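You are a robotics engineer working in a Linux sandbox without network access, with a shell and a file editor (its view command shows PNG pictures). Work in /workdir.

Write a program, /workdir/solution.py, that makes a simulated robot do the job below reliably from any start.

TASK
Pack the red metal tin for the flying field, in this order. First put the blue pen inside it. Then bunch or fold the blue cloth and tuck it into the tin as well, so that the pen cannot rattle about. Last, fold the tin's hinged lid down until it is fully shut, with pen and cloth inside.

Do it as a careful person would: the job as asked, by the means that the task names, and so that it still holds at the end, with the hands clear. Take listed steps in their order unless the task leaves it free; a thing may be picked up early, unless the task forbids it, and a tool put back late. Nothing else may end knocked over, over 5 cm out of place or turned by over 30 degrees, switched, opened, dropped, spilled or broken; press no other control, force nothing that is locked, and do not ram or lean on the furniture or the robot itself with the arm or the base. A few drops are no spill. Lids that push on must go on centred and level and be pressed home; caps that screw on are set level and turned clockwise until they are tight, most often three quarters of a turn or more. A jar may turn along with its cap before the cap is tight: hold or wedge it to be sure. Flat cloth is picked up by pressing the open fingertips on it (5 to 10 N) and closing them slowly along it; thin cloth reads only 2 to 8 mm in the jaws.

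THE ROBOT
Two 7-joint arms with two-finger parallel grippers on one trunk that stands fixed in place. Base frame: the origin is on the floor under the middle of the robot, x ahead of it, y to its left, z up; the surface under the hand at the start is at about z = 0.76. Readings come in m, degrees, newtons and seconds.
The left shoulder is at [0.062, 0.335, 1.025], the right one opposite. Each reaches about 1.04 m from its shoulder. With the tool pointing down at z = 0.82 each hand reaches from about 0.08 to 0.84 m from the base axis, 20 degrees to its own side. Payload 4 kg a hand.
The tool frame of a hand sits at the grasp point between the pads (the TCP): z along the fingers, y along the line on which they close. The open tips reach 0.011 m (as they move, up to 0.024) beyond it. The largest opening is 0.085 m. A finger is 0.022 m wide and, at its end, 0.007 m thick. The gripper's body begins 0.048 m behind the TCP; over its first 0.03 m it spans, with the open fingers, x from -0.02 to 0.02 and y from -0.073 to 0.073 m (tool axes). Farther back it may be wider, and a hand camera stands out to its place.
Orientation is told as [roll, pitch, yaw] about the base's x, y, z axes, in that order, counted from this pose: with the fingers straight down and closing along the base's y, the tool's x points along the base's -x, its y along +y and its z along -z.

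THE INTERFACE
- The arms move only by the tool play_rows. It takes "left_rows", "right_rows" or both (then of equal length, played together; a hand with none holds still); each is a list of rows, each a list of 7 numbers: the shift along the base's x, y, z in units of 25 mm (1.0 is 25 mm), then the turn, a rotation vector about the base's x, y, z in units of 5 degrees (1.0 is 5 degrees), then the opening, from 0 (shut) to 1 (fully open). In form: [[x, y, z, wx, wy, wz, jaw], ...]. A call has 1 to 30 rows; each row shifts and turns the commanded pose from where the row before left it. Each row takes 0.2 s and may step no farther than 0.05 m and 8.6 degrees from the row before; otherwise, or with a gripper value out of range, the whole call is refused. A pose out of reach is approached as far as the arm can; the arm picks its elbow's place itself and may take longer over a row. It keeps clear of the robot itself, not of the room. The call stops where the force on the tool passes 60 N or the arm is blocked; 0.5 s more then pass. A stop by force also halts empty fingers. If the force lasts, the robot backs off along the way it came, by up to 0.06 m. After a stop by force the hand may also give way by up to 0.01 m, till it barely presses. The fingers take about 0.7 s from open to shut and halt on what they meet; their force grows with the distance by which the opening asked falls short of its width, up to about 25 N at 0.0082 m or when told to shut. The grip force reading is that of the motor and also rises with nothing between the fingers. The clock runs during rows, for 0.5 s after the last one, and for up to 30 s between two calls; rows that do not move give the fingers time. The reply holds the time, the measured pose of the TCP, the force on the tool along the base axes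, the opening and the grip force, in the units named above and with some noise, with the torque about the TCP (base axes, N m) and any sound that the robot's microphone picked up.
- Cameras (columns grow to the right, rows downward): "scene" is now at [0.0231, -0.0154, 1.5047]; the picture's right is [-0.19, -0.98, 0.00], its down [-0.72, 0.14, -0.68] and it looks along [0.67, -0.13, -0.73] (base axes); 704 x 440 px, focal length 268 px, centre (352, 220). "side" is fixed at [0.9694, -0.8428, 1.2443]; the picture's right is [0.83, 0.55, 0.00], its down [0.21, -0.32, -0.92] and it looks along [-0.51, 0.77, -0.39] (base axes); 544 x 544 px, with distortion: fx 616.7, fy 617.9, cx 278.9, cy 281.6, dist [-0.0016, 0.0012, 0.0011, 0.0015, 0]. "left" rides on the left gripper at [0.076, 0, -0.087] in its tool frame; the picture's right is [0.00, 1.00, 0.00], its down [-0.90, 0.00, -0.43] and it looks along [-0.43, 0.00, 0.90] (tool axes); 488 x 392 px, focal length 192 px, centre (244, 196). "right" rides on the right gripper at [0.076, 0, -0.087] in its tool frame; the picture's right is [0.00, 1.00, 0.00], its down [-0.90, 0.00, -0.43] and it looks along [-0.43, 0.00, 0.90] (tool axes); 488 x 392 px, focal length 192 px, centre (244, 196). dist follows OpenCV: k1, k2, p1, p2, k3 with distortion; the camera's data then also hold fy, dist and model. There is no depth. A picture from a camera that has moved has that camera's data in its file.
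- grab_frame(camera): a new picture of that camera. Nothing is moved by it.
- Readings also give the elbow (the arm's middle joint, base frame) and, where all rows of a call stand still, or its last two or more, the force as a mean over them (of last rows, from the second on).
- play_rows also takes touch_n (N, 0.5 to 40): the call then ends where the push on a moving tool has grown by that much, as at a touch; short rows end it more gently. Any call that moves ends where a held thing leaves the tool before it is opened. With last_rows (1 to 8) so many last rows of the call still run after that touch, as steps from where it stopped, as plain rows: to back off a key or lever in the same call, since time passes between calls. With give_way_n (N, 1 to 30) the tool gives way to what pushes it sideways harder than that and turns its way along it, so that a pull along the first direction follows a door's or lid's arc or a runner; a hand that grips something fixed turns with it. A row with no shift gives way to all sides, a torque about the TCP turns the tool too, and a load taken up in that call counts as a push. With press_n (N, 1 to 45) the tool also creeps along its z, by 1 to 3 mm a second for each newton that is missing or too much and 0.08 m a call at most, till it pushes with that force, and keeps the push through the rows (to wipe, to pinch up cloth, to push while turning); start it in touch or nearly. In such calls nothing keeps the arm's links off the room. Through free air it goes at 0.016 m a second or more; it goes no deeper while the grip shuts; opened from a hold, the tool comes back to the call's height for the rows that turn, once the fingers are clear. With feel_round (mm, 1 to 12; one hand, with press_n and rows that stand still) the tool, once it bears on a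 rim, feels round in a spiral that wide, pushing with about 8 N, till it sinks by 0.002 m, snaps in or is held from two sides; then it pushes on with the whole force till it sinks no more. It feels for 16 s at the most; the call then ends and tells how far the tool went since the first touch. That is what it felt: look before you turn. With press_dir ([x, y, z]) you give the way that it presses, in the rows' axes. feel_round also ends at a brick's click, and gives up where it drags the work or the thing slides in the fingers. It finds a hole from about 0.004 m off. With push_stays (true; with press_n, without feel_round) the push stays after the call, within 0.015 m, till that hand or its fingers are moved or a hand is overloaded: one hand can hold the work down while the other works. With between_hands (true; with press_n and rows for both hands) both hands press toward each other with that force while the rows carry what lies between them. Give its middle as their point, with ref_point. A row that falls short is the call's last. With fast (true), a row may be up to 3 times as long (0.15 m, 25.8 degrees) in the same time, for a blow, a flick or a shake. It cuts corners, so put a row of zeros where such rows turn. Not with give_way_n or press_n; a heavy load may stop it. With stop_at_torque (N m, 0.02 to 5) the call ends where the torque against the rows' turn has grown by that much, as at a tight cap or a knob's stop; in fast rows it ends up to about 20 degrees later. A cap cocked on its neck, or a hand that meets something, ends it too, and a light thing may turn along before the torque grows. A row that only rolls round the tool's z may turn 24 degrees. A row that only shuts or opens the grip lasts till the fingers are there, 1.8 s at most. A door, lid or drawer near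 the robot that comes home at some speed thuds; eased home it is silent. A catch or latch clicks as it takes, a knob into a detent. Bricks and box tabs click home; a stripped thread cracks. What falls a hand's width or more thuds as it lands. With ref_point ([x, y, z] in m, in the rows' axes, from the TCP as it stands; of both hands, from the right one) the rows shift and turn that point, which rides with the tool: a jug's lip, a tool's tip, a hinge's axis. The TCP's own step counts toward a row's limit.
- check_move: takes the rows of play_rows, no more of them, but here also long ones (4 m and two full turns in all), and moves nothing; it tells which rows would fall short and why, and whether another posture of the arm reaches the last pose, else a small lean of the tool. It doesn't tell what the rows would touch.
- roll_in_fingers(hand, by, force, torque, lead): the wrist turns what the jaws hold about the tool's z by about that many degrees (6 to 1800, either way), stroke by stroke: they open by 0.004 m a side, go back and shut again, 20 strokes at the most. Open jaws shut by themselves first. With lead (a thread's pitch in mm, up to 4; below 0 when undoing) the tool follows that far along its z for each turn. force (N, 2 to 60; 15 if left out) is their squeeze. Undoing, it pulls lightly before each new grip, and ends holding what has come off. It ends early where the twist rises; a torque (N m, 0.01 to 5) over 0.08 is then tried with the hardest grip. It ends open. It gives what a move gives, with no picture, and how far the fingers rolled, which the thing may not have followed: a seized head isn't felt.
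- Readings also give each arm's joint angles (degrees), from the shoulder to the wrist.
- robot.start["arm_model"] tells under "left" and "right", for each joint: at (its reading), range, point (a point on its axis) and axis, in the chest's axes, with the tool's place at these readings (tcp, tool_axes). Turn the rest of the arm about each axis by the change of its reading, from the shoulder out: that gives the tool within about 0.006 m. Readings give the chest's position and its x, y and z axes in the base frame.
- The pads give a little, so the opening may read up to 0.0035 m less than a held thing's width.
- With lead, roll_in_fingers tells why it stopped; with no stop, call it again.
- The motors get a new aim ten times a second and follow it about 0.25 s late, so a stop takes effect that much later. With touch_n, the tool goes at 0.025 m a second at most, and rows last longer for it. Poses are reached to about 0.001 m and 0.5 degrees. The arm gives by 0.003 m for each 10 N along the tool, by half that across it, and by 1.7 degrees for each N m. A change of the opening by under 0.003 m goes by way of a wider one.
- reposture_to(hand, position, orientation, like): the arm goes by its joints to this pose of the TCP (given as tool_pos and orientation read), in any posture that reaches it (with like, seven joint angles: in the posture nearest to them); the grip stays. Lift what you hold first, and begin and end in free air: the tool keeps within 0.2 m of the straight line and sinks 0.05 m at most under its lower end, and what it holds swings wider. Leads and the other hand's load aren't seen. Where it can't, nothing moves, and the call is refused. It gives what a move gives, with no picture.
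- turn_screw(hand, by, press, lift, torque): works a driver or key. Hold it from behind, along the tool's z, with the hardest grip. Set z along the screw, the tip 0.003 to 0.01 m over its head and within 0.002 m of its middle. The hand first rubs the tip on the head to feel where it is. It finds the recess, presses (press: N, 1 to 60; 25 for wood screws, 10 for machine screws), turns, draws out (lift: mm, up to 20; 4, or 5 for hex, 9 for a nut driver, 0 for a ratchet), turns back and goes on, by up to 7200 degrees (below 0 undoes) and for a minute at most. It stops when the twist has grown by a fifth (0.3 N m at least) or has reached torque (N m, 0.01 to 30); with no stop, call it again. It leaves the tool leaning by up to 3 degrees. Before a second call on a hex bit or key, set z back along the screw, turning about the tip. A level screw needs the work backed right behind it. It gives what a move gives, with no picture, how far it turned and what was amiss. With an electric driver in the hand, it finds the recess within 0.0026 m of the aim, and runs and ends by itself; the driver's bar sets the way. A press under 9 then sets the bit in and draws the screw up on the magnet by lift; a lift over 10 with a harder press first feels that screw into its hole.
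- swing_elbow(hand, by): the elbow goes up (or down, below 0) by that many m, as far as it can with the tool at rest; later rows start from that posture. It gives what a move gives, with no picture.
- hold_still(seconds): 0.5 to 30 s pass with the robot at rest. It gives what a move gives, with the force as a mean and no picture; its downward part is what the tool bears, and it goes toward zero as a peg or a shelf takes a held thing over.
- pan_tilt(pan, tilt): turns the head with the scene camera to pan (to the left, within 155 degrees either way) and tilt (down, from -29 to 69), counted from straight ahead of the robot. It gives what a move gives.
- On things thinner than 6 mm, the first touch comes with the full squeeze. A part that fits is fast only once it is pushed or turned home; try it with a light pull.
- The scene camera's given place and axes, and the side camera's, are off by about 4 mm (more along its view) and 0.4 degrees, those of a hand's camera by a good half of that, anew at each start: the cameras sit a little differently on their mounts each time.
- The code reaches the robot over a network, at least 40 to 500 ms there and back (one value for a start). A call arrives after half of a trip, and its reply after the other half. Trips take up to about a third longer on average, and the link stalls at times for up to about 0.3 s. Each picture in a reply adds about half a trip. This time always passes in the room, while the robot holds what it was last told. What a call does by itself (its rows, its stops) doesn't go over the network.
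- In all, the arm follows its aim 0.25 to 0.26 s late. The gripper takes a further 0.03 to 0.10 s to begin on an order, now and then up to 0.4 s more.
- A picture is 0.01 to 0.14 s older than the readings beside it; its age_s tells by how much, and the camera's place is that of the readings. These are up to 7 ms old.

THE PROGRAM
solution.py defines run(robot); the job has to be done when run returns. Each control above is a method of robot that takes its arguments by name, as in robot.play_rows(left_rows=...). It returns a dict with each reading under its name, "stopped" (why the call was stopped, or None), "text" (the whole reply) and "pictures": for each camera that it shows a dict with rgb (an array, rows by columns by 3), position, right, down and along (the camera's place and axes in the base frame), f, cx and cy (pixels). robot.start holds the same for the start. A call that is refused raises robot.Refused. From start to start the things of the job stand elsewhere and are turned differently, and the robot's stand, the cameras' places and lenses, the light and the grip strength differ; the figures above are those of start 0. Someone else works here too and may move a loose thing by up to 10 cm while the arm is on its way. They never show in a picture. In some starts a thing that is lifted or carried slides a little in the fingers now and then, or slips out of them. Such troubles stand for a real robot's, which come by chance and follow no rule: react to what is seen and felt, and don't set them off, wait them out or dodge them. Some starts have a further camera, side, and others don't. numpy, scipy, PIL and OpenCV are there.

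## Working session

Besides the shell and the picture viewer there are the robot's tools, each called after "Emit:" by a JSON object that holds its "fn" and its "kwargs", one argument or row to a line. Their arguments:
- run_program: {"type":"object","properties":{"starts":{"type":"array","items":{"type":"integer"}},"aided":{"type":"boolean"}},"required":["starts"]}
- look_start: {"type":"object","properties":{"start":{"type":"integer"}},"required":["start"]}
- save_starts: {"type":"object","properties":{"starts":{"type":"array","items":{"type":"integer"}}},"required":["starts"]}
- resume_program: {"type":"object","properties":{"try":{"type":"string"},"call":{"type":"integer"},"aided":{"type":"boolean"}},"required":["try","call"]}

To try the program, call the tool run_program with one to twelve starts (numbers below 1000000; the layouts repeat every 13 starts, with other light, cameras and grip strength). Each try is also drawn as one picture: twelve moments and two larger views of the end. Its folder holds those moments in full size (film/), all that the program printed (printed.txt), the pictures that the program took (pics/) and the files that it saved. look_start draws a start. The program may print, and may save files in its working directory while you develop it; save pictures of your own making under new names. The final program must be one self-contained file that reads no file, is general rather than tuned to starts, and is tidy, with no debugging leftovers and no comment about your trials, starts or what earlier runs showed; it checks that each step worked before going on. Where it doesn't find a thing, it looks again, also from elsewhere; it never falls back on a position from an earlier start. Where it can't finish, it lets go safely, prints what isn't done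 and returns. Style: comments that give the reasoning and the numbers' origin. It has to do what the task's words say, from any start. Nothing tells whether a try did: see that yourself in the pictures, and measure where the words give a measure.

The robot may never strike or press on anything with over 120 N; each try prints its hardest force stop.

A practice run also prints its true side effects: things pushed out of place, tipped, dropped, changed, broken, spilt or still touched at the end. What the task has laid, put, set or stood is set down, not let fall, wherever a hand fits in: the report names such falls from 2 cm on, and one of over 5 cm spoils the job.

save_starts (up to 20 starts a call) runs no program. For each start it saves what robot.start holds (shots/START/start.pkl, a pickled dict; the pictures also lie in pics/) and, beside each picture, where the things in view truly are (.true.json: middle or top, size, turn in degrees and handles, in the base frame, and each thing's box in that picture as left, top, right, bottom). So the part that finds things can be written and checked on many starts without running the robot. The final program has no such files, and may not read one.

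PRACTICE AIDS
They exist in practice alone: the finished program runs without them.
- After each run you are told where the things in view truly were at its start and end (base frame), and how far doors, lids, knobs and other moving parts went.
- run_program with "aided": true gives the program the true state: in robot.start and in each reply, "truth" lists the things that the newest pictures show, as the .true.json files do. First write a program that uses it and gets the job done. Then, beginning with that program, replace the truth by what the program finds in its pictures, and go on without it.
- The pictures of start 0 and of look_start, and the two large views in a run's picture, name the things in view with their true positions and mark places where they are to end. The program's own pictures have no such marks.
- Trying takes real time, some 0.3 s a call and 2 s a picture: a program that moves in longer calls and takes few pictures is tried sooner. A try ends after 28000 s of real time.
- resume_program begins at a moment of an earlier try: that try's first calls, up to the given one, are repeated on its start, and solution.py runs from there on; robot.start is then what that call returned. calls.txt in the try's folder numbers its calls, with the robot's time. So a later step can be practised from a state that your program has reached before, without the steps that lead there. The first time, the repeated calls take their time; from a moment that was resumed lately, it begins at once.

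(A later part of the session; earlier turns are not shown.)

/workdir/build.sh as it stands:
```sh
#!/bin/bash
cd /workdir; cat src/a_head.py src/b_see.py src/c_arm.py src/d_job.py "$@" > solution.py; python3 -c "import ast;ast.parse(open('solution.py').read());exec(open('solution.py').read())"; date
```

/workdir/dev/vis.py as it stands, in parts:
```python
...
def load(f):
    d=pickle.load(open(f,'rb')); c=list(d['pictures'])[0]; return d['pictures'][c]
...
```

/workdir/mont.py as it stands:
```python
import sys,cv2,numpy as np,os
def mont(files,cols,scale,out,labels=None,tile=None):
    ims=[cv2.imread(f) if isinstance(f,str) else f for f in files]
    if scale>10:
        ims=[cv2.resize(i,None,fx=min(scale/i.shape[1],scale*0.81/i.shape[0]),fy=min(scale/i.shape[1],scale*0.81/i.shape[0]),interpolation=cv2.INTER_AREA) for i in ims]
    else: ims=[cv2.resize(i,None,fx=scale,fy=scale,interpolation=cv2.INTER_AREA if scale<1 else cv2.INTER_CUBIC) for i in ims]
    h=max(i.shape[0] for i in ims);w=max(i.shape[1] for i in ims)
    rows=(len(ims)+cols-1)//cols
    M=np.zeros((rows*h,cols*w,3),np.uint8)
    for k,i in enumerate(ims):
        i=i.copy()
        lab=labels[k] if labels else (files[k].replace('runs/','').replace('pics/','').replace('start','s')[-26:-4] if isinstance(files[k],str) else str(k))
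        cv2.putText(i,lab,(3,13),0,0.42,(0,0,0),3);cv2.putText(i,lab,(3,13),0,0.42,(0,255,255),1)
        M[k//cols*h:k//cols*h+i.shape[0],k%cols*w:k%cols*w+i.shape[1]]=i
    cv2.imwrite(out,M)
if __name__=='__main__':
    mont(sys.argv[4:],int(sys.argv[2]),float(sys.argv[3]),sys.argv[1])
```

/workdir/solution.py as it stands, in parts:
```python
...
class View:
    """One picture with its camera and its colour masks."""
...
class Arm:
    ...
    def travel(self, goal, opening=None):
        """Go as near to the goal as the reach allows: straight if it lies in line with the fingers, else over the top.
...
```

Emit:
{"fn": "run_program", "kwargs": {
  "starts": [25,37,27],
  "aided": true
}}

```text
start 25: the program ran to its end; ended at 261 s after 107 calls; force stops 0; side effects: none; picture: runs/036_start25/film.png
truly, at the start (base frame, m): blue pen middle [0.808, -0.301, 0.765], turned -163.0 degrees; battery tin middle [0.417, -0.011, 0.793], turned -8.0 degrees; lint-free cloth middle [0.402, -0.377, 0.761]; battery tin lid middle [0.426, 0.05, 0.878], turned to 102.0 degrees (shut 0.0, open 102.0); third propeller nut middle [0.578, -0.505, 0.869], turned -90.0 degrees; third motor middle [0.578, -0.505, 0.834], turned to 0.0 degrees (shut 0.0, open 360.0); bench scale tare button middle [0.566, 0.166, 0.779], slid to -0.0 (shut 0.0, open 0.002); servo tester mains cord middle [0.644, 0.099, 0.77]; servo tester mains plug middle [0.685, 0.06, 0.785], turned -90.0 degrees; bench scale middle [0.645, 0.215, 0.769], turned -90.0 degrees; usb supply plug middle [0.63, -0.19, 0.783], turned -90.0 degrees
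truly, at the end (base frame, m): blue pen middle [0.419, 0.009, 0.768], turned 172.0 degrees; battery tin middle [0.417, -0.009, 0.793], turned -9.0 degrees; lint-free cloth middle [0.421, -0.004, 0.778]; battery tin lid middle [0.416, -0.014, 0.828], turned to -0.0 degrees (shut 0.0, open 102.0); usb supply plug middle [0.63, -0.19, 0.783], turned -90.0 degrees; cell checker middle [0.675, -0.075, 0.77], turned -78.0 degrees; servo tester mains plug middle [0.685, 0.06, 0.785], turned -90.0 degrees; servo tester mains cord middle [0.644, 0.099, 0.77]; bench scale tare button middle [0.566, 0.166, 0.779], slid to -0.0 (shut 0.0, open 0.002); fireproof charging mat middle [0.775, -0.055, 0.762], turned -90.0 degrees; servo tester knob middle [0.78, 0.072, 0.786], turned to 90.0 degrees (shut 0.0, open 180.0); servo tester switch middle [0.775, 0.115, 0.791], turned to -22.0 degrees (shut -22.0, open 22.0); servo tester middle [0.78, 0.072, 0.771], turned -90.0 degrees
truly, parts that move: battery tin lid turns from 0 (shut) to 102 (open) degrees: 102 at the start, -0 to 102 on the way, -0 at the end; third motor turns from 0 (shut) to 360 (open) degrees: 0 at the start, 0 to 0 on the way, 0 at the end; bench scale tare button slides from 0 (shut) to 2 (open) mm: -0 at the start, -0 to -0 on the way, -0 at the end; servo tester knob turns from 0 (shut) to 180 (open) degrees: 90 at the start, 90 to 90 on the way, 90 at the end; servo tester switch turns from -22 (shut) to 22 (open) degrees: -22 at the start, -22 to -22 on the way, -22 at the end; notebook cover turns from 0 (shut) to 180 (open) degrees: -0 at the start, -0 to -0 on the way, -0 at the end; top drawer unit drawer slides from 0 (shut) to 455 (open) mm: 0 at the start, 0 to 0 on the way, 0 at the end
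corrupt pen
Trying again: the pen is no longer where it was.
corrupt tin1
corrupt cloth
Trying again: the cloth is no longer where it was.
corrupt tin2
corrupt tin3
Trying again: the tin is no longer under the hand.
corrupt tin4
Done: the pen and the cloth are in the tin, and its lid is shut.
cpu 11.641627654999999

start 37: the program ran to its end; ended at 270 s after 108 calls; force stops 0; side effects: none; picture: runs/036_start37/film.png
truly, at the start (base frame, m): blue pen middle [0.808, -0.351, 0.765], turned -163.0 degrees; battery tin middle [0.419, 0.091, 0.793], turned -35.0 degrees; lint-free cloth middle [0.402, -0.427, 0.761]; battery tin lid middle [0.454, 0.142, 0.878], turned to 102.0 degrees (shut 0.0, open 102.0); bench scale tare button middle [0.566, 0.116, 0.779], slid to -0.0 (shut 0.0, open 0.002)
truly, at the end (base frame, m): blue pen middle [0.432, 0.104, 0.768], turned 146.0 degrees; battery tin middle [0.42, 0.092, 0.793], turned -35.0 degrees; lint-free cloth middle [0.434, 0.095, 0.78]; battery tin lid middle [0.417, 0.088, 0.828], turned to -0.0 degrees (shut 0.0, open 102.0); bench scale tare button middle [0.566, 0.116, 0.779], slid to -0.0 (shut 0.0, open 0.002); servo tester mains plug middle [0.685, 0.01, 0.785], turned -90.0 degrees; servo tester mains cord middle [0.644, 0.049, 0.77]; cell checker middle [0.675, -0.125, 0.77], turned -78.0 degrees; bench scale middle [0.645, 0.165, 0.769], turned -90.0 degrees; usb supply plug middle [0.63, -0.24, 0.783], turned -90.0 degrees; servo tester knob middle [0.78, 0.022, 0.786], turned to 90.0 degrees (shut 0.0, open 180.0); servo tester middle [0.78, 0.022, 0.771], turned -90.0 degrees
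truly, parts that move: battery tin lid turns from 0 (shut) to 102 (open) degrees: 102 at the start, -0 to 102 on the way, -0 at the end; bench scale tare button slides from 0 (shut) to 2 (open) mm: -0 at the start, -0 to -0 on the way, -0 at the end; third motor turns from 0 (shut) to 360 (open) degrees: 0 at the start, 0 to 0 on the way, 0 at the end; servo tester knob turns from 0 (shut) to 180 (open) degrees: 90 at the start, 90 to 90 on the way, 90 at the end; notebook cover turns from 0 (shut) to 180 (open) degrees: -0 at the start, -0 to -0 on the way, -0 at the end; second motor turns from 0 (shut) to 360 (open) degrees: 0 at the start, 0 to 0 on the way, 0 at the end; top drawer unit drawer slides from 0 (shut) to 455 (open) mm: 0 at the start, 0 to 0 on the way, 0 at the end
corrupt pen
Trying again: the pen is no longer where it was.
corrupt tin1
corrupt cloth
Trying again: the cloth is no longer where it was.
corrupt tin2
corrupt tin3
Trying again: the tin is no longer under the hand.
corrupt tin4
Done: the pen and the cloth are in the tin, and its lid is shut.
cpu 11.912044152

start 27: the program ran to its end; ended at 341 s after 125 calls; force stops 0; side effects: none; picture: runs/036_start27/film.png
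truly, at the start (base frame, m): blue pen middle [0.808, -0.251, 0.765], turned -163.0 degrees; battery tin middle [0.332, -0.087, 0.793], turned 91.0 degrees; lint-free cloth middle [0.402, -0.327, 0.761]; battery tin lid middle [0.27, -0.088, 0.878], turned to 102.0 degrees (shut 0.0, open 102.0); third propeller nut middle [0.578, -0.455, 0.869], turned -90.0 degrees; third motor middle [0.578, -0.455, 0.834], turned to 0.0 degrees (shut 0.0, open 360.0); yellow battery power plug middle [0.717, -0.491, 0.825], turned -6.0 degrees; drone power socket middle [0.715, -0.512, 0.828], turned -6.0 degrees; radio module middle [0.669, -0.605, 0.844], turned -40.0 degrees; red battery lead middle [0.74, -0.43, 0.809]; black battery lead middle [0.734, -0.431, 0.803]; gyro board middle [0.742, -0.567, 0.837], turned -40.0 degrees; red drone lead middle [0.728, -0.549, 0.806]; flight control board middle [0.746, -0.585, 0.84], turned -40.0 degrees; receiver board middle [0.749, -0.615, 0.84], turned -40.0 degrees; quadcopter drone middle [0.75, -0.6, 0.811], turned -40.0 degrees
truly, at the end (base frame, m): blue pen middle [0.302, -0.086, 0.768], turned -86.0 degrees; battery tin middle [0.33, -0.087, 0.793], turned 91.0 degrees; lint-free cloth middle [0.318, -0.084, 0.779]; battery tin lid middle [0.335, -0.087, 0.828], turned to -0.0 degrees (shut 0.0, open 102.0)
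truly, parts that move: battery tin lid turns from 0 (shut) to 102 (open) degrees: 102 at the start, -0 to 102 on the way, -0 at the end; third motor turns from 0 (shut) to 360 (open) degrees: 0 at the start, 0 to 0 on the way, 0 at the end; notebook cover turns from 0 (shut) to 180 (open) degrees: -0 at the start, -0 to -0 on the way, -0 at the end; second motor turns from 0 (shut) to 360 (open) degrees: 0 at the start, 0 to 0 on the way, 0 at the end; bench scale tare button slides from 0 (shut) to 2 (open) mm: -0 at the start, -0 to -0 on the way, -0 at the end; top drawer unit drawer slides from 0 (shut) to 455 (open) mm: 0 at the start, 0 to 0 on the way, 0 at the end; servo tester knob turns from 0 (shut) to 180 (open) degrees: 90 at the start, 90 to 90 on the way, 90 at the end
corrupt pen
Trying again: the pen is no longer where it was.
corrupt tin1
Trying again: stopped in row 18 (right hand): the held thing left the tool; the commanded pose is now the measured one.
corrupt cloth
Trying again: the cloth is no longer where it was.
corrupt tin2
corrupt tin3
Trying again: the tin is no longer under the hand.
corrupt tin4
Done: the pen and the cloth are in the tin, and its lid is shut.
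cpu 11.262571155000002
```

```bash
cd /workdir && ./build.sh && awk 'length>120{print FILENAME": "FNR": "length}' solution.py; grep -nE -i "start[0-9 ]|trial|earlier run|debug|truth|pickle|open\(" solution.py | head -20; sed -n '/# -* the pen$/,/# -* the cloth$/p' src/d_job.py
```

```text
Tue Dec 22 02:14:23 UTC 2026
374:    start = np.r_[tin, np.zeros(6 if free_mount else 0)]
1155:        start = self.floor_grip(spot.along, spot.back, 0.0)
    # ------------------------------------------------------------ the pen

    def sight_pen(self, place):
        """Pairs of a view and the pen in it, the best first, from stands about the place.

        The tin may hide the pen from one side, so the camera moves on until it has seen all of the barrel twice.
        """
        outward, sightings = self.arm.outward(place), []
        for ahead, aside, lean in PEN_STANDS:
            view = self.look_down(place + ahead * direction(outward) + aside * direction(outward + 90),
                                  outward, CLEAR_HEIGHT + 0.02, lean)
            pen = next((pen for pen in find_pens(view) if pen.likeness > 0.3), None)
            if pen is not None:
                sightings.append((view, pen))
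                place = pen.barrel
            if sum(seen.whole for _, seen in sightings) == 2:
                break
        return sorted(sightings, key=lambda pair: (pair[1].whole, pair[1].likeness), reverse=True)

    def find_pen(self):
        """Measure the pen's place and height; gives the view that shows it best."""
        def candidates():
            if self.pen_near is not None:
                yield self.pen_near
            for view in self.look_around():
                yield from (pen.barrel for pen in find_pens(view)[:2])

        sightings = next(filter(None, map(self.sight_pen, candidates())), None)
        if sightings is None:
            raise Unfinished("the pen was not found")
        best_view, self.pen = sightings[0]
        rays = [(view.eye, pen.barrel) for view, pen in sightings if pen.whole]
        # Two rays give the height to about 0.004; only a clear rise counts as lying on something.
        if len(rays) == 2 and TABLE + 0.013 < (z := meeting_point(*rays)[2]) < TABLE + 0.1:
            self.pen = next(iter(find_pens(best_view, z)), self.pen)
        self.pen_near = self.pen.barrel
        return best_view

    def pen_grip(self, slide):
        """The pose that has the barrel between the fingertips, this far from its middle."""
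        under = self.pen.barrel + slide * self.pen.tipward - PEN_RADIUS * UP
        return self.first_grip([under], [self.pen.tipward], PEN_GAP, most_roll=8)

    def way_out_for_pen(self):
        """For a pen too near the tin for the jaws: where to press on it, and the shortest slide that frees it.

        It is slid along its length, since sideways it would roll from under the fingers.
        """
        pen = self.pen
        aside = np.cross(UP, pen.tipward)
        aside *= math.copysign(1, aside @ (pen.barrel - self.tin.point()))
        # The fingertips are 0.022 wide, so they still bear on the pen from 0.007 beside it.
        points = [pen.barrel + PEN_RADIUS * UP + along * pen.tipward + by * aside
                  for along in (0, 0.04, -0.03) for by in (0.003, 0.007)]
        presses = list(filter(None, (self.grip_pose(point, aside, 0.0) for point in points)))
        for distance, sign, press in itertools.product(np.arange(0.04, 0.23, 0.02), (1, -1), presses):
            slide = sign * distance * pen.tipward
            if ((pen.middle + slide)[0] > BENCH_EDGE + 0.04
                    and self.grip_pose(pen.barrel + 0.7 * slide - PEN_RADIUS * UP, pen.tipward, PEN_GAP)
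                    and not any(self.tin.obstructs(press.shifted(by), 0.0) for by in np.linspace(0, slide, 8))):
                return press, slide
        raise Setback("the pen cannot be reached where it lies")

    def draw_pen_out(self):
        """Press lightly on the pen with the shut fingers, and slide it to where it can be gripped."""
        press, slide = self.way_out_for_pen()
        self.arm.travel(press.drawn_back(0.02), 0.0)
        self.arm.feel(press.drawn_back(-0.006), force=2)
        self.arm.wipe(self.arm.pose.shifted(slide), force=3)
        self.pen_near = self.pen.barrel + slide

    def pick_pen(self, slide):
        """Grip the barrel, with two more looks on the way down."""
        for distance in (0.11, 0.045):
            self.arm.travel(self.pen_grip(slide).drawn_back(distance), PEN_GAP)
            seen = next(iter(find_pens(self.look(), self.pen.barrel[2])), None)
            if seen is None or level_distance(seen.barrel, self.pen.barrel) > 0.015:
                raise Setback("the pen is no longer where it was")
            self.pen = seen
        grip = self.pen_grip(slide)
        self.arm.travel(grip.drawn_back(0.02))
        if self.arm.feel(grip.drawn_back(-0.008), force=3) > 0.018:
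            raise Setback("a fingertip met something beside the pen")
        # The tips move 0.0012 outward as they shut, and should not drag on the bench.
        self.arm.move(self.arm.pose.shifted(0.0015 * UP))
        self.arm.set_opening(0.0)
        if not 0.005 < self.arm.gap < 0.014:   # the barrel reads 0.010
            self.arm.set_opening(PEN_GAP)
            raise Setback("the fingers missed the pen")
        self.taken_at = place, axes = self.arm.pose
        self.pen_in_hand = self.pen._replace(barrel=(self.pen.barrel - place) @ axes, tipward=self.pen.tipward @ axes)
        self.arm.hang = 0.02
        self.arm.move(self.arm.pose.drawn_back(0.03), speed=0.05)

    def see_held_pen(self, view):
        """Note how far the pen has slid in the fingers, from the barrel's end on the camera's side."""
        held, (place, axes) = self.pen_in_hand, self.arm.measured
        outward = held.tipward * math.copysign(1, held.tipward[0])
        steps = np.arange(0.0, PEN_BARREL, 0.001)
        line = place + (held.barrel + steps[:, None] * outward) @ axes.T
        blue = view.sample(grown(view.pen, 3), view.project(line)) > 0.5
        if blue.any():
            slid = steps[blue].max() - 0.002 - PEN_BARREL / 2   # growing the mask adds 0.002
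            self.pen_in_hand = held._replace(barrel=held.barrel + slid * outward)

    def lower_pen(self):
        """Lay the pen along the middle of the tin's floor."""
        def deep_pose():
            # Tip down by 8 degrees, so that the pen's long end is at the floor when it is let go.
            held = self.pen_in_hand
            droop = math.degrees(math.asin(held.tipward[2]))
            return self.deep_pose(-held.middle[0], np.clip(math.copysign(1, held.tipward[0]) * (8 - droop), -20, 20))

        self.see_held_pen(self.hover_over_tin(deep_pose))
        self.set_into_tin(deep_pose, force=2.5)

    def pen_shows_in_tin(self, view):
        """Whether the barrel is seen lying on the tin's floor, where it has room for 35 degrees of turn."""
        for pen in find_pens(view, TABLE + WALL + PEN_RADIUS):
            along, back, _ = np.abs(self.tin.local(pen.barrel))
            if along < HALF_LENGTH - 0.035 and back < HALF_WIDTH and abs(pen.tipward @ self.tin.along) > 0.75:
                return True
        return False

    def put_pen(self, attempt):
        """One round: unless the pen is seen in the tin, take it from where it is and lay it in."""
        if not self.arm.holds():
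            if self.pen_in_hand is not None:
                self.pen_near, self.pen_in_hand = self.arm.pose.place, None   # it left the hand about here
                if self.pen_shows_in_tin(self.hover_over_tin(self.deep_pose)):
                    return True
            if self.pen_shows_in_tin(self.find_pen()):
                return True
            try:   # after two misses, something may be in the fingertips' way, so the grip is moved along
                self.pick_pen(slide=(0.0, 0.0, 0.02, -0.015)[attempt % 4])
            except NoRoom:
                self.draw_pen_out()
                return False
        self.lower_pen()
        return False

    # ------------------------------------------------------------ the cloth
```

```bash
cd /workdir && python3 - <<'EOF'
p='src/d_job.py'; s=open(p).read()
s=s.replace('''            slide = sign * distance * pen.tipward
            if ((pen.middle''','''            slide = sign * distance * pen.tipward
            # The fingertips creep along the barrel, so the pen is counted on for only 0.7 of the way.
            if ((pen.middle''')
s=s.replace('''        for distance in (0.11, 0.045):
            self.arm.travel(self.pen_grip''','''        for distance in (0.11, 0.045):   # above all that stands on the bench, and just before the tips get there
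            self.arm.travel(self.pen_grip''')
open(p,'w').write(s)
EOF
sed -n '/# -* the cloth$/,/# -* the lid$/p' src/d_job.py | sed -n '/def put_cloth/,$p'; ./build.sh; awk 'length>120{print FILENAME": "FNR": "length}' solution.py; python3 -c "import solution"; tail -22 solution.py; md5sum solution.py; cp solution.py old/final_a.py
```

```text
    def put_cloth(self, attempt):
        """One round: unless the cloth is seen packed over the pen, tuck it down, or take it up and push it in."""
        if not self.cloth_taken:
            self.pick_cloth()
        elif not self.arm.holds():
            self.cloth_near, self.arm.hang = self.arm.pose.place, 0.0   # it left the hand about here
            views = self.look_from_corners()
            # In the later rounds, only what would stop the lid is put right.
            early = attempt < ATTEMPTS / 2
            standing = cloth_on_rim(self.tin, views, self.fold_margin if early else -WALL / 2)
            hanging = cloth_on_rim(self.tin, views, margin=0.003)
            on_lid = cloth_on_lid(self.tin, views)
            if on_lid is not None:
                self.pick_cloth_from_lid(on_lid)
            elif cloth_share(self.tin, views) < 0.1:
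                self.pick_cloth()
            elif hanging and hanging.back < HALF_WIDTH:   # at the back, the lid keeps the hand off the rim
                self.pick_cloth_from_rim(hanging)
            elif hanging or standing:
                self.tuck_cloth(hanging or standing)
                return False
            elif early and all(map(self.pen_shows_in_tin, views)):
                self.pick_cloth_from_tin(views[0])
            else:
                return True
        self.hover_over_tin(self.deep_pose)
        self.set_into_tin(self.deep_pose, force=4)
        return False

    # ------------------------------------------------------------ the lid
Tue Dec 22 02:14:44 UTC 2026
            self.arm.feel(self.taken_at, force=3)
            self.arm.set_opening(PEN_GAP)
        self.arm.withdraw()
        self.arm.move(self.arm.raised(self.arm.pose, TABLE + 0.35), openings=[PEN_GAP])


def run(robot):
    packer = Packer(robot)
    to_do = [(packer.put_pen, "the pen into the tin"), (packer.put_cloth, "the cloth into the tin"),
             (packer.shut_lid, "the lid shut")]
    try:
        packer.prepare()
        while to_do:
            packer.persist(*to_do[0])
            to_do.pop(0)
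        print("Done: the pen and the cloth are in the tin, and its lid is shut.")
    except (Unfinished, Setback, robot.Refused) as trouble:
        print(f"Not done: getting {', '.join(goal for _, goal in to_do)} ({trouble}).")
    try:
        packer.clear_hands()
    except (Setback, robot.Refused) as trouble:
        print(f"The hand could not be drawn clear ({trouble}).")
0ee8da856d9ccb0eb5781742fcff2076  solution.py
```

Emit:
{"fn": "run_program", "kwargs": {
  "starts": [1300,2602,3904,5206,6508,7810,9112]
}}

```text
start 1300: the program ran to its end; ended at 171 s after 73 calls; force stops 0; side effects: none; picture: runs/037_start1300/film.png
truly, at the start (base frame, m): blue pen middle [0.808, -0.251, 0.765], turned -163.0 degrees; battery tin middle [0.369, -0.062, 0.793], turned -9.0 degrees; lint-free cloth middle [0.402, -0.327, 0.761]; battery tin lid middle [0.379, -0.001, 0.878], turned to 102.0 degrees (shut 0.0, open 102.0); third propeller nut middle [0.578, -0.455, 0.869], turned -90.0 degrees; third motor middle [0.578, -0.455, 0.834], turned to 0.0 degrees (shut 0.0, open 360.0); bench scale tare button middle [0.566, 0.216, 0.779], slid to -0.0 (shut 0.0, open 0.002); servo tester mains cord middle [0.644, 0.149, 0.77]; servo tester mains plug middle [0.685, 0.11, 0.785], turned -90.0 degrees; cell checker middle [0.675, -0.025, 0.77], turned -78.0 degrees; bench scale middle [0.645, 0.265, 0.769], turned -90.0 degrees; usb supply plug middle [0.63, -0.14, 0.783], turned -90.0 degrees; servo tester knob middle [0.78, 0.122, 0.786], turned to 90.0 degrees (shut 0.0, open 180.0); yellow battery power plug middle [0.717, -0.491, 0.825], turned -6.0 degrees; black motor screw middle [0.671, -0.433, 0.763], turned 145.0 degrees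; drone power socket middle [0.715, -0.512, 0.828], turned -6.0 degrees
truly, at the end (base frame, m): blue pen middle [0.372, -0.043, 0.768], turned 173.0 degrees; battery tin middle [0.369, -0.06, 0.793], turned -9.0 degrees; lint-free cloth middle [0.364, -0.056, 0.779]; battery tin lid middle [0.368, -0.065, 0.828], turned to -0.0 degrees (shut 0.0, open 102.0); usb supply plug middle [0.63, -0.14, 0.783], turned -90.0 degrees; cell checker middle [0.675, -0.025, 0.77], turned -78.0 degrees; third propeller nut middle [0.578, -0.455, 0.869], turned -90.0 degrees; servo tester mains plug middle [0.685, 0.11, 0.785], turned -90.0 degrees; third motor middle [0.578, -0.455, 0.834], turned to 0.0 degrees (shut 0.0, open 360.0)
truly, parts that move: battery tin lid turns from 0 (shut) to 102 (open) degrees: 102 at the start, -0 to 102 on the way, -0 at the end; third motor turns from 0 (shut) to 360 (open) degrees: 0 at the start, 0 to 0 on the way, 0 at the end; bench scale tare button slides from 0 (shut) to 2 (open) mm: -0 at the start, -0 to -0 on the way, -0 at the end; servo tester knob turns from 0 (shut) to 180 (open) degrees: 90 at the start, 90 to 90 on the way, 90 at the end; notebook cover turns from 0 (shut) to 180 (open) degrees: -0 at the start, -0 to -0 on the way, -0 at the end; top drawer unit drawer slides from 0 (shut) to 455 (open) mm: 0 at the start, 0 to 0 on the way, 0 at the end
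Done: the pen and the cloth are in the tin, and its lid is shut.

start 2602: the program ran to its end; ended at 165 s after 67 calls; force stops 0; side effects: none; picture: runs/037_start2602/film.png
truly, at the start (base frame, m): blue pen middle [0.808, -0.251, 0.765], turned -163.0 degrees; battery tin middle [0.452, 0.035, 0.793], turned 163.0 degrees; lint-free cloth middle [0.402, -0.327, 0.761]; battery tin lid middle [0.434, -0.024, 0.878], turned to 102.0 degrees (shut 0.0, open 102.0); third propeller nut middle [0.578, -0.455, 0.869], turned -90.0 degrees; third motor middle [0.578, -0.455, 0.834], turned to 0.0 degrees (shut 0.0, open 360.0); bench scale tare button middle [0.566, 0.216, 0.779], slid to -0.0 (shut 0.0, open 0.002); servo tester mains plug middle [0.685, 0.11, 0.785], turned -90.0 degrees; servo tester mains cord middle [0.644, 0.149, 0.77]; cell checker middle [0.675, -0.025, 0.77], turned -78.0 degrees; usb supply plug middle [0.63, -0.14, 0.783], turned -90.0 degrees; yellow battery power plug middle [0.717, -0.491, 0.825], turned -6.0 degrees; bench scale middle [0.645, 0.265, 0.769], turned -90.0 degrees; drone power socket middle [0.715, -0.512, 0.828], turned -6.0 degrees; red battery lead middle [0.74, -0.43, 0.809]; black battery lead middle [0.734, -0.431, 0.803]
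truly, at the end (base frame, m): blue pen middle [0.457, 0.033, 0.768], turned 162.0 degrees; battery tin middle [0.452, 0.036, 0.793], turned 164.0 degrees; lint-free cloth middle [0.45, 0.039, 0.78]; battery tin lid middle [0.454, 0.041, 0.828], turned to -0.0 degrees (shut 0.0, open 102.0); bench scale tare button middle [0.566, 0.216, 0.779], slid to -0.0 (shut 0.0, open 0.002)
truly, parts that move: battery tin lid turns from 0 (shut) to 102 (open) degrees: 102 at the start, -0 to 102 on the way, -0 at the end; third motor turns from 0 (shut) to 360 (open) degrees: 0 at the start, 0 to 0 on the way, 0 at the end; bench scale tare button slides from 0 (shut) to 2 (open) mm: -0 at the start, -0 to -0 on the way, -0 at the end; servo tester knob turns from 0 (shut) to 180 (open) degrees: 90 at the start, 90 to 90 on the way, 90 at the end; servo tester switch turns from -22 (shut) to 22 (open) degrees: -22 at the start, -22 to -22 on the way, -22 at the end; notebook cover turns from 0 (shut) to 180 (open) degrees: -0 at the start, -0 to -0 on the way, -0 at the end; second motor turns from 0 (shut) to 360 (open) degrees: 0 at the start, 0 to 0 on the way, 0 at the end; top drawer unit drawer slides from 0 (shut) to 455 (open) mm: 0 at the start, 0 to 0 on the way, 0 at the end
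Trying again: stopped in row 14 (right hand): the held thing left the tool; the commanded pose is now the measured one.
Done: the pen and the cloth are in the tin, and its lid is shut.

start 3904: the program ran to its end; ended at 175 s after 69 calls; force stops 0; side effects: none; picture: runs/037_start3904/film.png
truly, at the start (base frame, m): blue pen middle [0.808, -0.301, 0.765], turned -163.0 degrees; battery tin middle [0.391, -0.152, 0.793], turned -161.0 degrees; lint-free cloth middle [0.402, -0.377, 0.761]; battery tin lid middle [0.411, -0.21, 0.878], turned to 102.0 degrees (shut 0.0, open 102.0); third propeller nut middle [0.578, -0.505, 0.869], turned -90.0 degrees; third motor middle [0.578, -0.505, 0.834], turned to 0.0 degrees (shut 0.0, open 360.0); radio module middle [0.669, -0.655, 0.844], turned -40.0 degrees; drone power socket middle [0.715, -0.562, 0.828], turned -6.0 degrees; servo tester mains plug middle [0.685, 0.06, 0.785], turned -90.0 degrees; yellow battery power plug middle [0.717, -0.541, 0.825], turned -6.0 degrees; fourth propeller nut middle [0.605, -0.822, 0.869], turned -90.0 degrees; gyro board middle [0.742, -0.617, 0.837], turned -40.0 degrees; servo tester mains cord middle [0.644, 0.099, 0.77]; flight control board middle [0.746, -0.635, 0.84], turned -40.0 degrees; bench scale tare button middle [0.566, 0.166, 0.779], slid to -0.0 (shut 0.0, open 0.002); drone return lead middle [0.722, -0.598, 0.806]
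truly, at the end (base frame, m): blue pen middle [0.397, -0.169, 0.768], turned -163.0 degrees; battery tin middle [0.391, -0.153, 0.793], turned -161.0 degrees; lint-free cloth middle [0.392, -0.158, 0.777]; battery tin lid middle [0.39, -0.148, 0.828], turned to -0.0 degrees (shut 0.0, open 102.0)
truly, parts that move: battery tin lid turns from 0 (shut) to 102 (open) degrees: 102 at the start, -0 to 102 on the way, -0 at the end; third motor turns from 0 (shut) to 360 (open) degrees: 0 at the start, 0 to 0 on the way, 0 at the end; bench scale tare button slides from 0 (shut) to 2 (open) mm: -0 at the start, -0 to -0 on the way, -0 at the end; fourth motor turns from 0 (shut) to 360 (open) degrees: 0 at the start, 0 to 0 on the way, 0 at the end; notebook cover turns from 0 (shut) to 180 (open) degrees: -0 at the start, -0 to -0 on the way, -0 at the end; second motor turns from 0 (shut) to 360 (open) degrees: 0 at the start, 0 to 0 on the way, 0 at the end; top drawer unit drawer slides from 0 (shut) to 455 (open) mm: 0 at the start, 0 to 0 on the way, 0 at the end; servo tester knob turns from 0 (shut) to 180 (open) degrees: 90 at the start, 90 to 90 on the way, 90 at the end
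Done: the pen and the cloth are in the tin, and its lid is shut.

start 5206: the program ran to its end; ended at 186 s after 73 calls; force stops 0; side effects: none; picture: runs/037_start5206/film.png
truly, at the start (base frame, m): blue pen middle [0.808, -0.301, 0.765], turned -163.0 degrees; battery tin middle [0.437, -0.045, 0.793], turned -131.0 degrees; lint-free cloth middle [0.402, -0.377, 0.761]; battery tin lid middle [0.484, -0.085, 0.878], turned to 102.0 degrees (shut 0.0, open 102.0); third propeller nut middle [0.578, -0.505, 0.869], turned -90.0 degrees; bench scale tare button middle [0.566, 0.166, 0.779], slid to -0.0 (shut 0.0, open 0.002); third motor middle [0.578, -0.505, 0.834], turned to 0.0 degrees (shut 0.0, open 360.0); servo tester mains cord middle [0.644, 0.099, 0.77]; servo tester mains plug middle [0.685, 0.06, 0.785], turned -90.0 degrees; bench scale middle [0.645, 0.215, 0.769], turned -90.0 degrees; cell checker middle [0.675, -0.075, 0.77], turned -78.0 degrees; yellow battery power plug middle [0.717, -0.541, 0.825], turned -6.0 degrees; usb supply plug middle [0.63, -0.19, 0.783], turned -90.0 degrees; drone power socket middle [0.715, -0.562, 0.828], turned -6.0 degrees; red battery lead middle [0.74, -0.48, 0.809]; black battery lead middle [0.734, -0.481, 0.803]
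truly, at the end (base frame, m): blue pen middle [0.454, -0.06, 0.768], turned -135.0 degrees; battery tin middle [0.438, -0.045, 0.793], turned -131.0 degrees; lint-free cloth middle [0.44, -0.046, 0.778]; battery tin lid middle [0.434, -0.042, 0.828], turned to -0.0 degrees (shut 0.0, open 102.0)
truly, parts that move: battery tin lid turns from 0 (shut) to 102 (open) degrees: 102 at the start, -0 to 102 on the way, -0 at the end; bench scale tare button slides from 0 (shut) to 2 (open) mm: -0 at the start, -0 to -0 on the way, -0 at the end; third motor turns from 0 (shut) to 360 (open) degrees: 0 at the start, 0 to 0 on the way, 0 at the end; servo tester knob turns from 0 (shut) to 180 (open) degrees: 90 at the start, 90 to 90 on the way, 90 at the end; servo tester switch turns from -22 (shut) to 22 (open) degrees: -22 at the start, -22 to -22 on the way, -22 at the end; notebook cover turns from 0 (shut) to 180 (open) degrees: -0 at the start, -0 to -0 on the way, -0 at the end; second motor turns from 0 (shut) to 360 (open) degrees: 0 at the start, 0 to 0 on the way, 0 at the end; top drawer unit drawer slides from 0 (shut) to 455 (open) mm: 0 at the start, 0 to 0 on the way, 0 at the end
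Done: the pen and the cloth are in the tin, and its lid is shut.

start 6508: the program ran to its end; ended at 187 s after 70 calls; force stops 0; side effects: none; picture: runs/037_start6508/film.png
truly, at the start (base frame, m): blue pen middle [0.808, -0.351, 0.765], turned -163.0 degrees; battery tin middle [0.394, -0.187, 0.793], turned 82.0 degrees; lint-free cloth middle [0.402, -0.427, 0.761]; battery tin lid middle [0.333, -0.179, 0.878], turned to 102.0 degrees (shut 0.0, open 102.0); third propeller nut middle [0.578, -0.555, 0.869], turned -90.0 degrees; bench scale tare button middle [0.566, 0.116, 0.779], slid to -0.0 (shut 0.0, open 0.002); third motor middle [0.578, -0.555, 0.834], turned to 0.0 degrees (shut 0.0, open 360.0); servo tester mains plug middle [0.685, 0.01, 0.785], turned -90.0 degrees; servo tester mains cord middle [0.644, 0.049, 0.77]
truly, at the end (base frame, m): blue pen middle [0.375, -0.183, 0.768], turned -96.0 degrees; battery tin middle [0.393, -0.187, 0.793], turned 82.0 degrees; lint-free cloth middle [0.388, -0.186, 0.778]; battery tin lid middle [0.398, -0.188, 0.828], turned to -0.0 degrees (shut 0.0, open 102.0); bench scale tare button middle [0.566, 0.116, 0.779], slid to -0.0 (shut 0.0, open 0.002)
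truly, parts that move: battery tin lid turns from 0 (shut) to 102 (open) degrees: 102 at the start, -0 to 102 on the way, -0 at the end; bench scale tare button slides from 0 (shut) to 2 (open) mm: -0 at the start, -0 to -0 on the way, -0 at the end; third motor turns from 0 (shut) to 360 (open) degrees: 0 at the start, 0 to 0 on the way, 0 at the end; notebook cover turns from 0 (shut) to 180 (open) degrees: -0 at the start, -0 to -0 on the way, -0 at the end; second motor turns from 0 (shut) to 360 (open) degrees: 0 at the start, 0 to 0 on the way, 0 at the end; top drawer unit drawer slides from 0 (shut) to 455 (open) mm: 0 at the start, 0 to 0 on the way, 0 at the end; servo tester knob turns from 0 (shut) to 180 (open) degrees: 90 at the start, 90 to 90 on the way, 90 at the end
Done: the pen and the cloth are in the tin, and its lid is shut.

start 7810: the program ran to its end; ended at 188 s after 69 calls; force stops 0; side effects: none; picture: runs/037_start7810/film.png
truly, at the start (base frame, m): blue pen middle [0.809, -0.251, 0.765], turned -163.0 degrees; battery tin middle [0.464, 0.083, 0.793], turned -144.0 degrees; lint-free cloth middle [0.402, -0.327, 0.761]; battery tin lid middle [0.5, 0.033, 0.878], turned to 102.0 degrees (shut 0.0, open 102.0); bench scale tare button middle [0.566, 0.216, 0.779], slid to -0.0 (shut 0.0, open 0.002); third propeller nut middle [0.578, -0.455, 0.869], turned -90.0 degrees; third motor middle [0.578, -0.455, 0.834], turned to 0.0 degrees (shut 0.0, open 360.0); servo tester mains cord middle [0.644, 0.149, 0.77]; servo tester mains plug middle [0.685, 0.11, 0.785], turned -90.0 degrees; bench scale middle [0.645, 0.265, 0.769], turned -90.0 degrees; usb supply plug middle [0.63, -0.14, 0.783], turned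 -90.0 degrees
truly, at the end (base frame, m): blue pen middle [0.471, 0.069, 0.768], turned -147.0 degrees; battery tin middle [0.465, 0.082, 0.793], turned -144.0 degrees; lint-free cloth middle [0.463, 0.073, 0.776]; battery tin lid middle [0.462, 0.086, 0.828], turned to -0.0 degrees (shut 0.0, open 102.0); usb supply plug middle [0.63, -0.14, 0.783], turned -90.0 degrees; bench scale tare button middle [0.566, 0.216, 0.779], slid to -0.0 (shut 0.0, open 0.002); cell checker middle [0.675, -0.025, 0.77], turned -78.0 degrees
truly, parts that move: battery tin lid turns from 0 (shut) to 102 (open) degrees: 102 at the start, -0 to 102 on the way, -0 at the end; bench scale tare button slides from 0 (shut) to 2 (open) mm: -0 at the start, -0 to -0 on the way, -0 at the end; third motor turns from 0 (shut) to 360 (open) degrees: 0 at the start, 0 to 0 on the way, 0 at the end; servo tester switch turns from -22 (shut) to 22 (open) degrees: -22 at the start, -22 to -22 on the way, -22 at the end; servo tester knob turns from 0 (shut) to 180 (open) degrees: 90 at the start, 90 to 90 on the way, 90 at the end; notebook cover turns from 0 (shut) to 180 (open) degrees: -0 at the start, -0 to -0 on the way, -0 at the end; second motor turns from 0 (shut) to 360 (open) degrees: 0 at the start, 0 to 0 on the way, 0 at the end; top drawer unit drawer slides from 0 (shut) to 455 (open) mm: 0 at the start, 0 to 0 on the way, 0 at the end
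Done: the pen and the cloth are in the tin, and its lid is shut.

start 9112: the program ran to its end; ended at 219 s after 87 calls; force stops 0; side effects: none; picture: runs/037_start9112/film.png
truly, at the start (base frame, m): blue pen middle [0.808, -0.301, 0.765], turned -163.0 degrees; battery tin middle [0.417, -0.011, 0.793], turned -8.0 degrees; lint-free cloth middle [0.402, -0.377, 0.761]; battery tin lid middle [0.426, 0.05, 0.878], turned to 102.0 degrees (shut 0.0, open 102.0); bench scale tare button middle [0.566, 0.166, 0.779], slid to -0.0 (shut 0.0, open 0.002); servo tester mains cord middle [0.644, 0.099, 0.77]; servo tester mains plug middle [0.685, 0.06, 0.785], turned -90.0 degrees; third propeller nut middle [0.578, -0.505, 0.869], turned -90.0 degrees; usb supply plug middle [0.63, -0.19, 0.783], turned -90.0 degrees; bench scale middle [0.645, 0.215, 0.769], turned -90.0 degrees; third motor middle [0.578, -0.505, 0.834], turned to 0.0 degrees (shut 0.0, open 360.0); cell checker middle [0.675, -0.075, 0.77], turned -78.0 degrees
truly, at the end (base frame, m): blue pen middle [0.425, 0.028, 0.768], turned 169.0 degrees; battery tin middle [0.417, -0.007, 0.793], turned -9.0 degrees; lint-free cloth middle [0.411, 0.002, 0.78]; battery tin lid middle [0.417, -0.012, 0.828], turned to -0.0 degrees (shut 0.0, open 102.0); usb supply plug middle [0.63, -0.19, 0.783], turned -90.0 degrees; cell checker middle [0.675, -0.075, 0.77], turned -78.0 degrees; servo tester mains plug middle [0.685, 0.06, 0.785], turned -90.0 degrees; servo tester mains cord middle [0.644, 0.099, 0.77]; bench scale tare button middle [0.566, 0.166, 0.779], slid to -0.0 (shut 0.0, open 0.002); fireproof charging mat middle [0.775, -0.055, 0.762], turned -90.0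 degrees; servo tester knob middle [0.78, 0.072, 0.786], turned to 90.0 degrees (shut 0.0, open 180.0); servo tester middle [0.78, 0.072, 0.771], turned -90.0 degrees
truly, parts that move: battery tin lid turns from 0 (shut) to 102 (open) degrees: 102 at the start, -0 to 102 on the way, -0 at the end; bench scale tare button slides from 0 (shut) to 2 (open) mm: -0 at the start, -0 to -0 on the way, -0 at the end; third motor turns from 0 (shut) to 360 (open) degrees: 0 at the start, 0 to 0 on the way, 0 at the end; servo tester knob turns from 0 (shut) to 180 (open) degrees: 90 at the start, 90 to 90 on the way, 90 at the end; notebook cover turns from 0 (shut) to 180 (open) degrees: -0 at the start, -0 to -0 on the way, -0 at the end; second motor turns from 0 (shut) to 360 (open) degrees: 0 at the start, 0 to 0 on the way, 0 at the end; top drawer unit drawer slides from 0 (shut) to 455 (open) mm: 0 at the start, 0 to 0 on the way, 0 at the end
Done: the pen and the cloth are in the tin, and its lid is shut.
```

```bash
cd /workdir && cat > dev/fin.py <<'EOF'
import sys,glob,os,json
sys.path.insert(0,'/workdir')
import numpy as np
from PIL import Image,ImageDraw
from solution import View
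runs=sorted(glob.glob(f'/workdir/runs/{sys.argv[1]}_start*'),key=lambda d:int(d.split('start')[-1]))
W=180
out=Image.new('RGB',(W*len(runs),W*4))
for i,d in enumerate(runs):
    fs=[f for f in sorted(glob.glob(d+'/pics/*_right.png')) if not os.path.basename(f).startswith('000_')]
    for r,f in enumerate((fs[-5],fs[-4],fs[-2],fs[-1])):
        j=json.load(open(f[:-4]+'.json')); im=Image.open(f).convert('RGB'); j['rgb']=np.array(im)
        v=View(j,0.0); import cv2
        n,l,st,c=cv2.connectedComponentsWithStats(cv2.dilate((v.red&~v.fingers).astype(np.uint8),np.ones((7,7),np.uint8))); k=1+np.argmax(st[1:,4])
        x,y=st[k,0]+st[k,2]/2,st[k,1]+st[k,3]/2
        out.paste(im.crop((int(x-125),int(y-125),int(x+125),int(y+125))).resize((W,W),Image.LANCZOS),(i*W,r*W))
    ImageDraw.Draw(out).text((i*W+3,2),d.split('start')[-1],fill=(255,255,0))
out.save('/workdir/v/m1.png')
EOF
python3 dev/fin.py 037
```

```text
(no output)
```

View /workdir/v/m1.png

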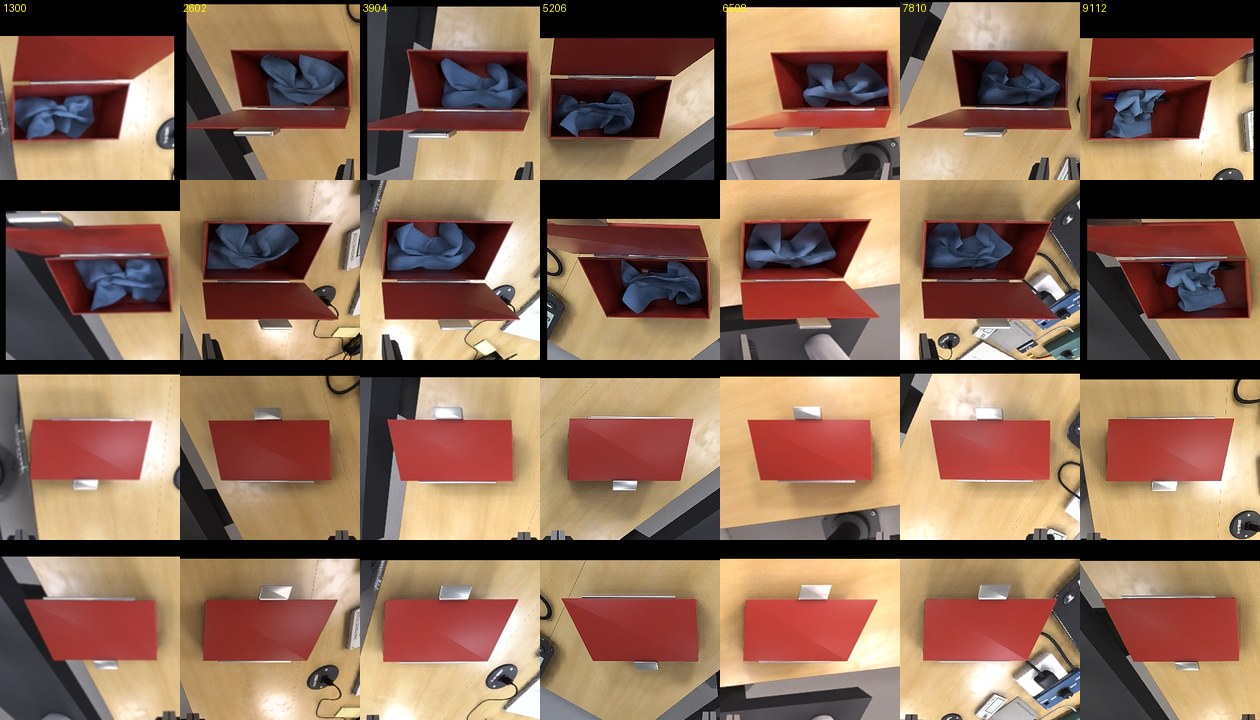

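```bash
cd /workdir && ls runs/037_start9112/pics/*_right.png | tail -11 | xargs -n1 basename | paste -sd' '; python3 - <<'EOF'
import glob,sys
sys.path.insert(0,'/workdir')
from mont import mont
fs=sorted(glob.glob('/workdir/runs/037_start9112/pics/*_right.png'))
mont(fs[-9:-7]+fs[-5:-4],3,420,'/workdir/v/m2.png',labels=['first a','first b','second a'])
EOF
```

```text
055_right.png 057_right.png 065_right.png 068_right.png 079_right.png 081_right.png 088_right.png 091_right.png 093_right.png 108_right.png 110_right.png
```

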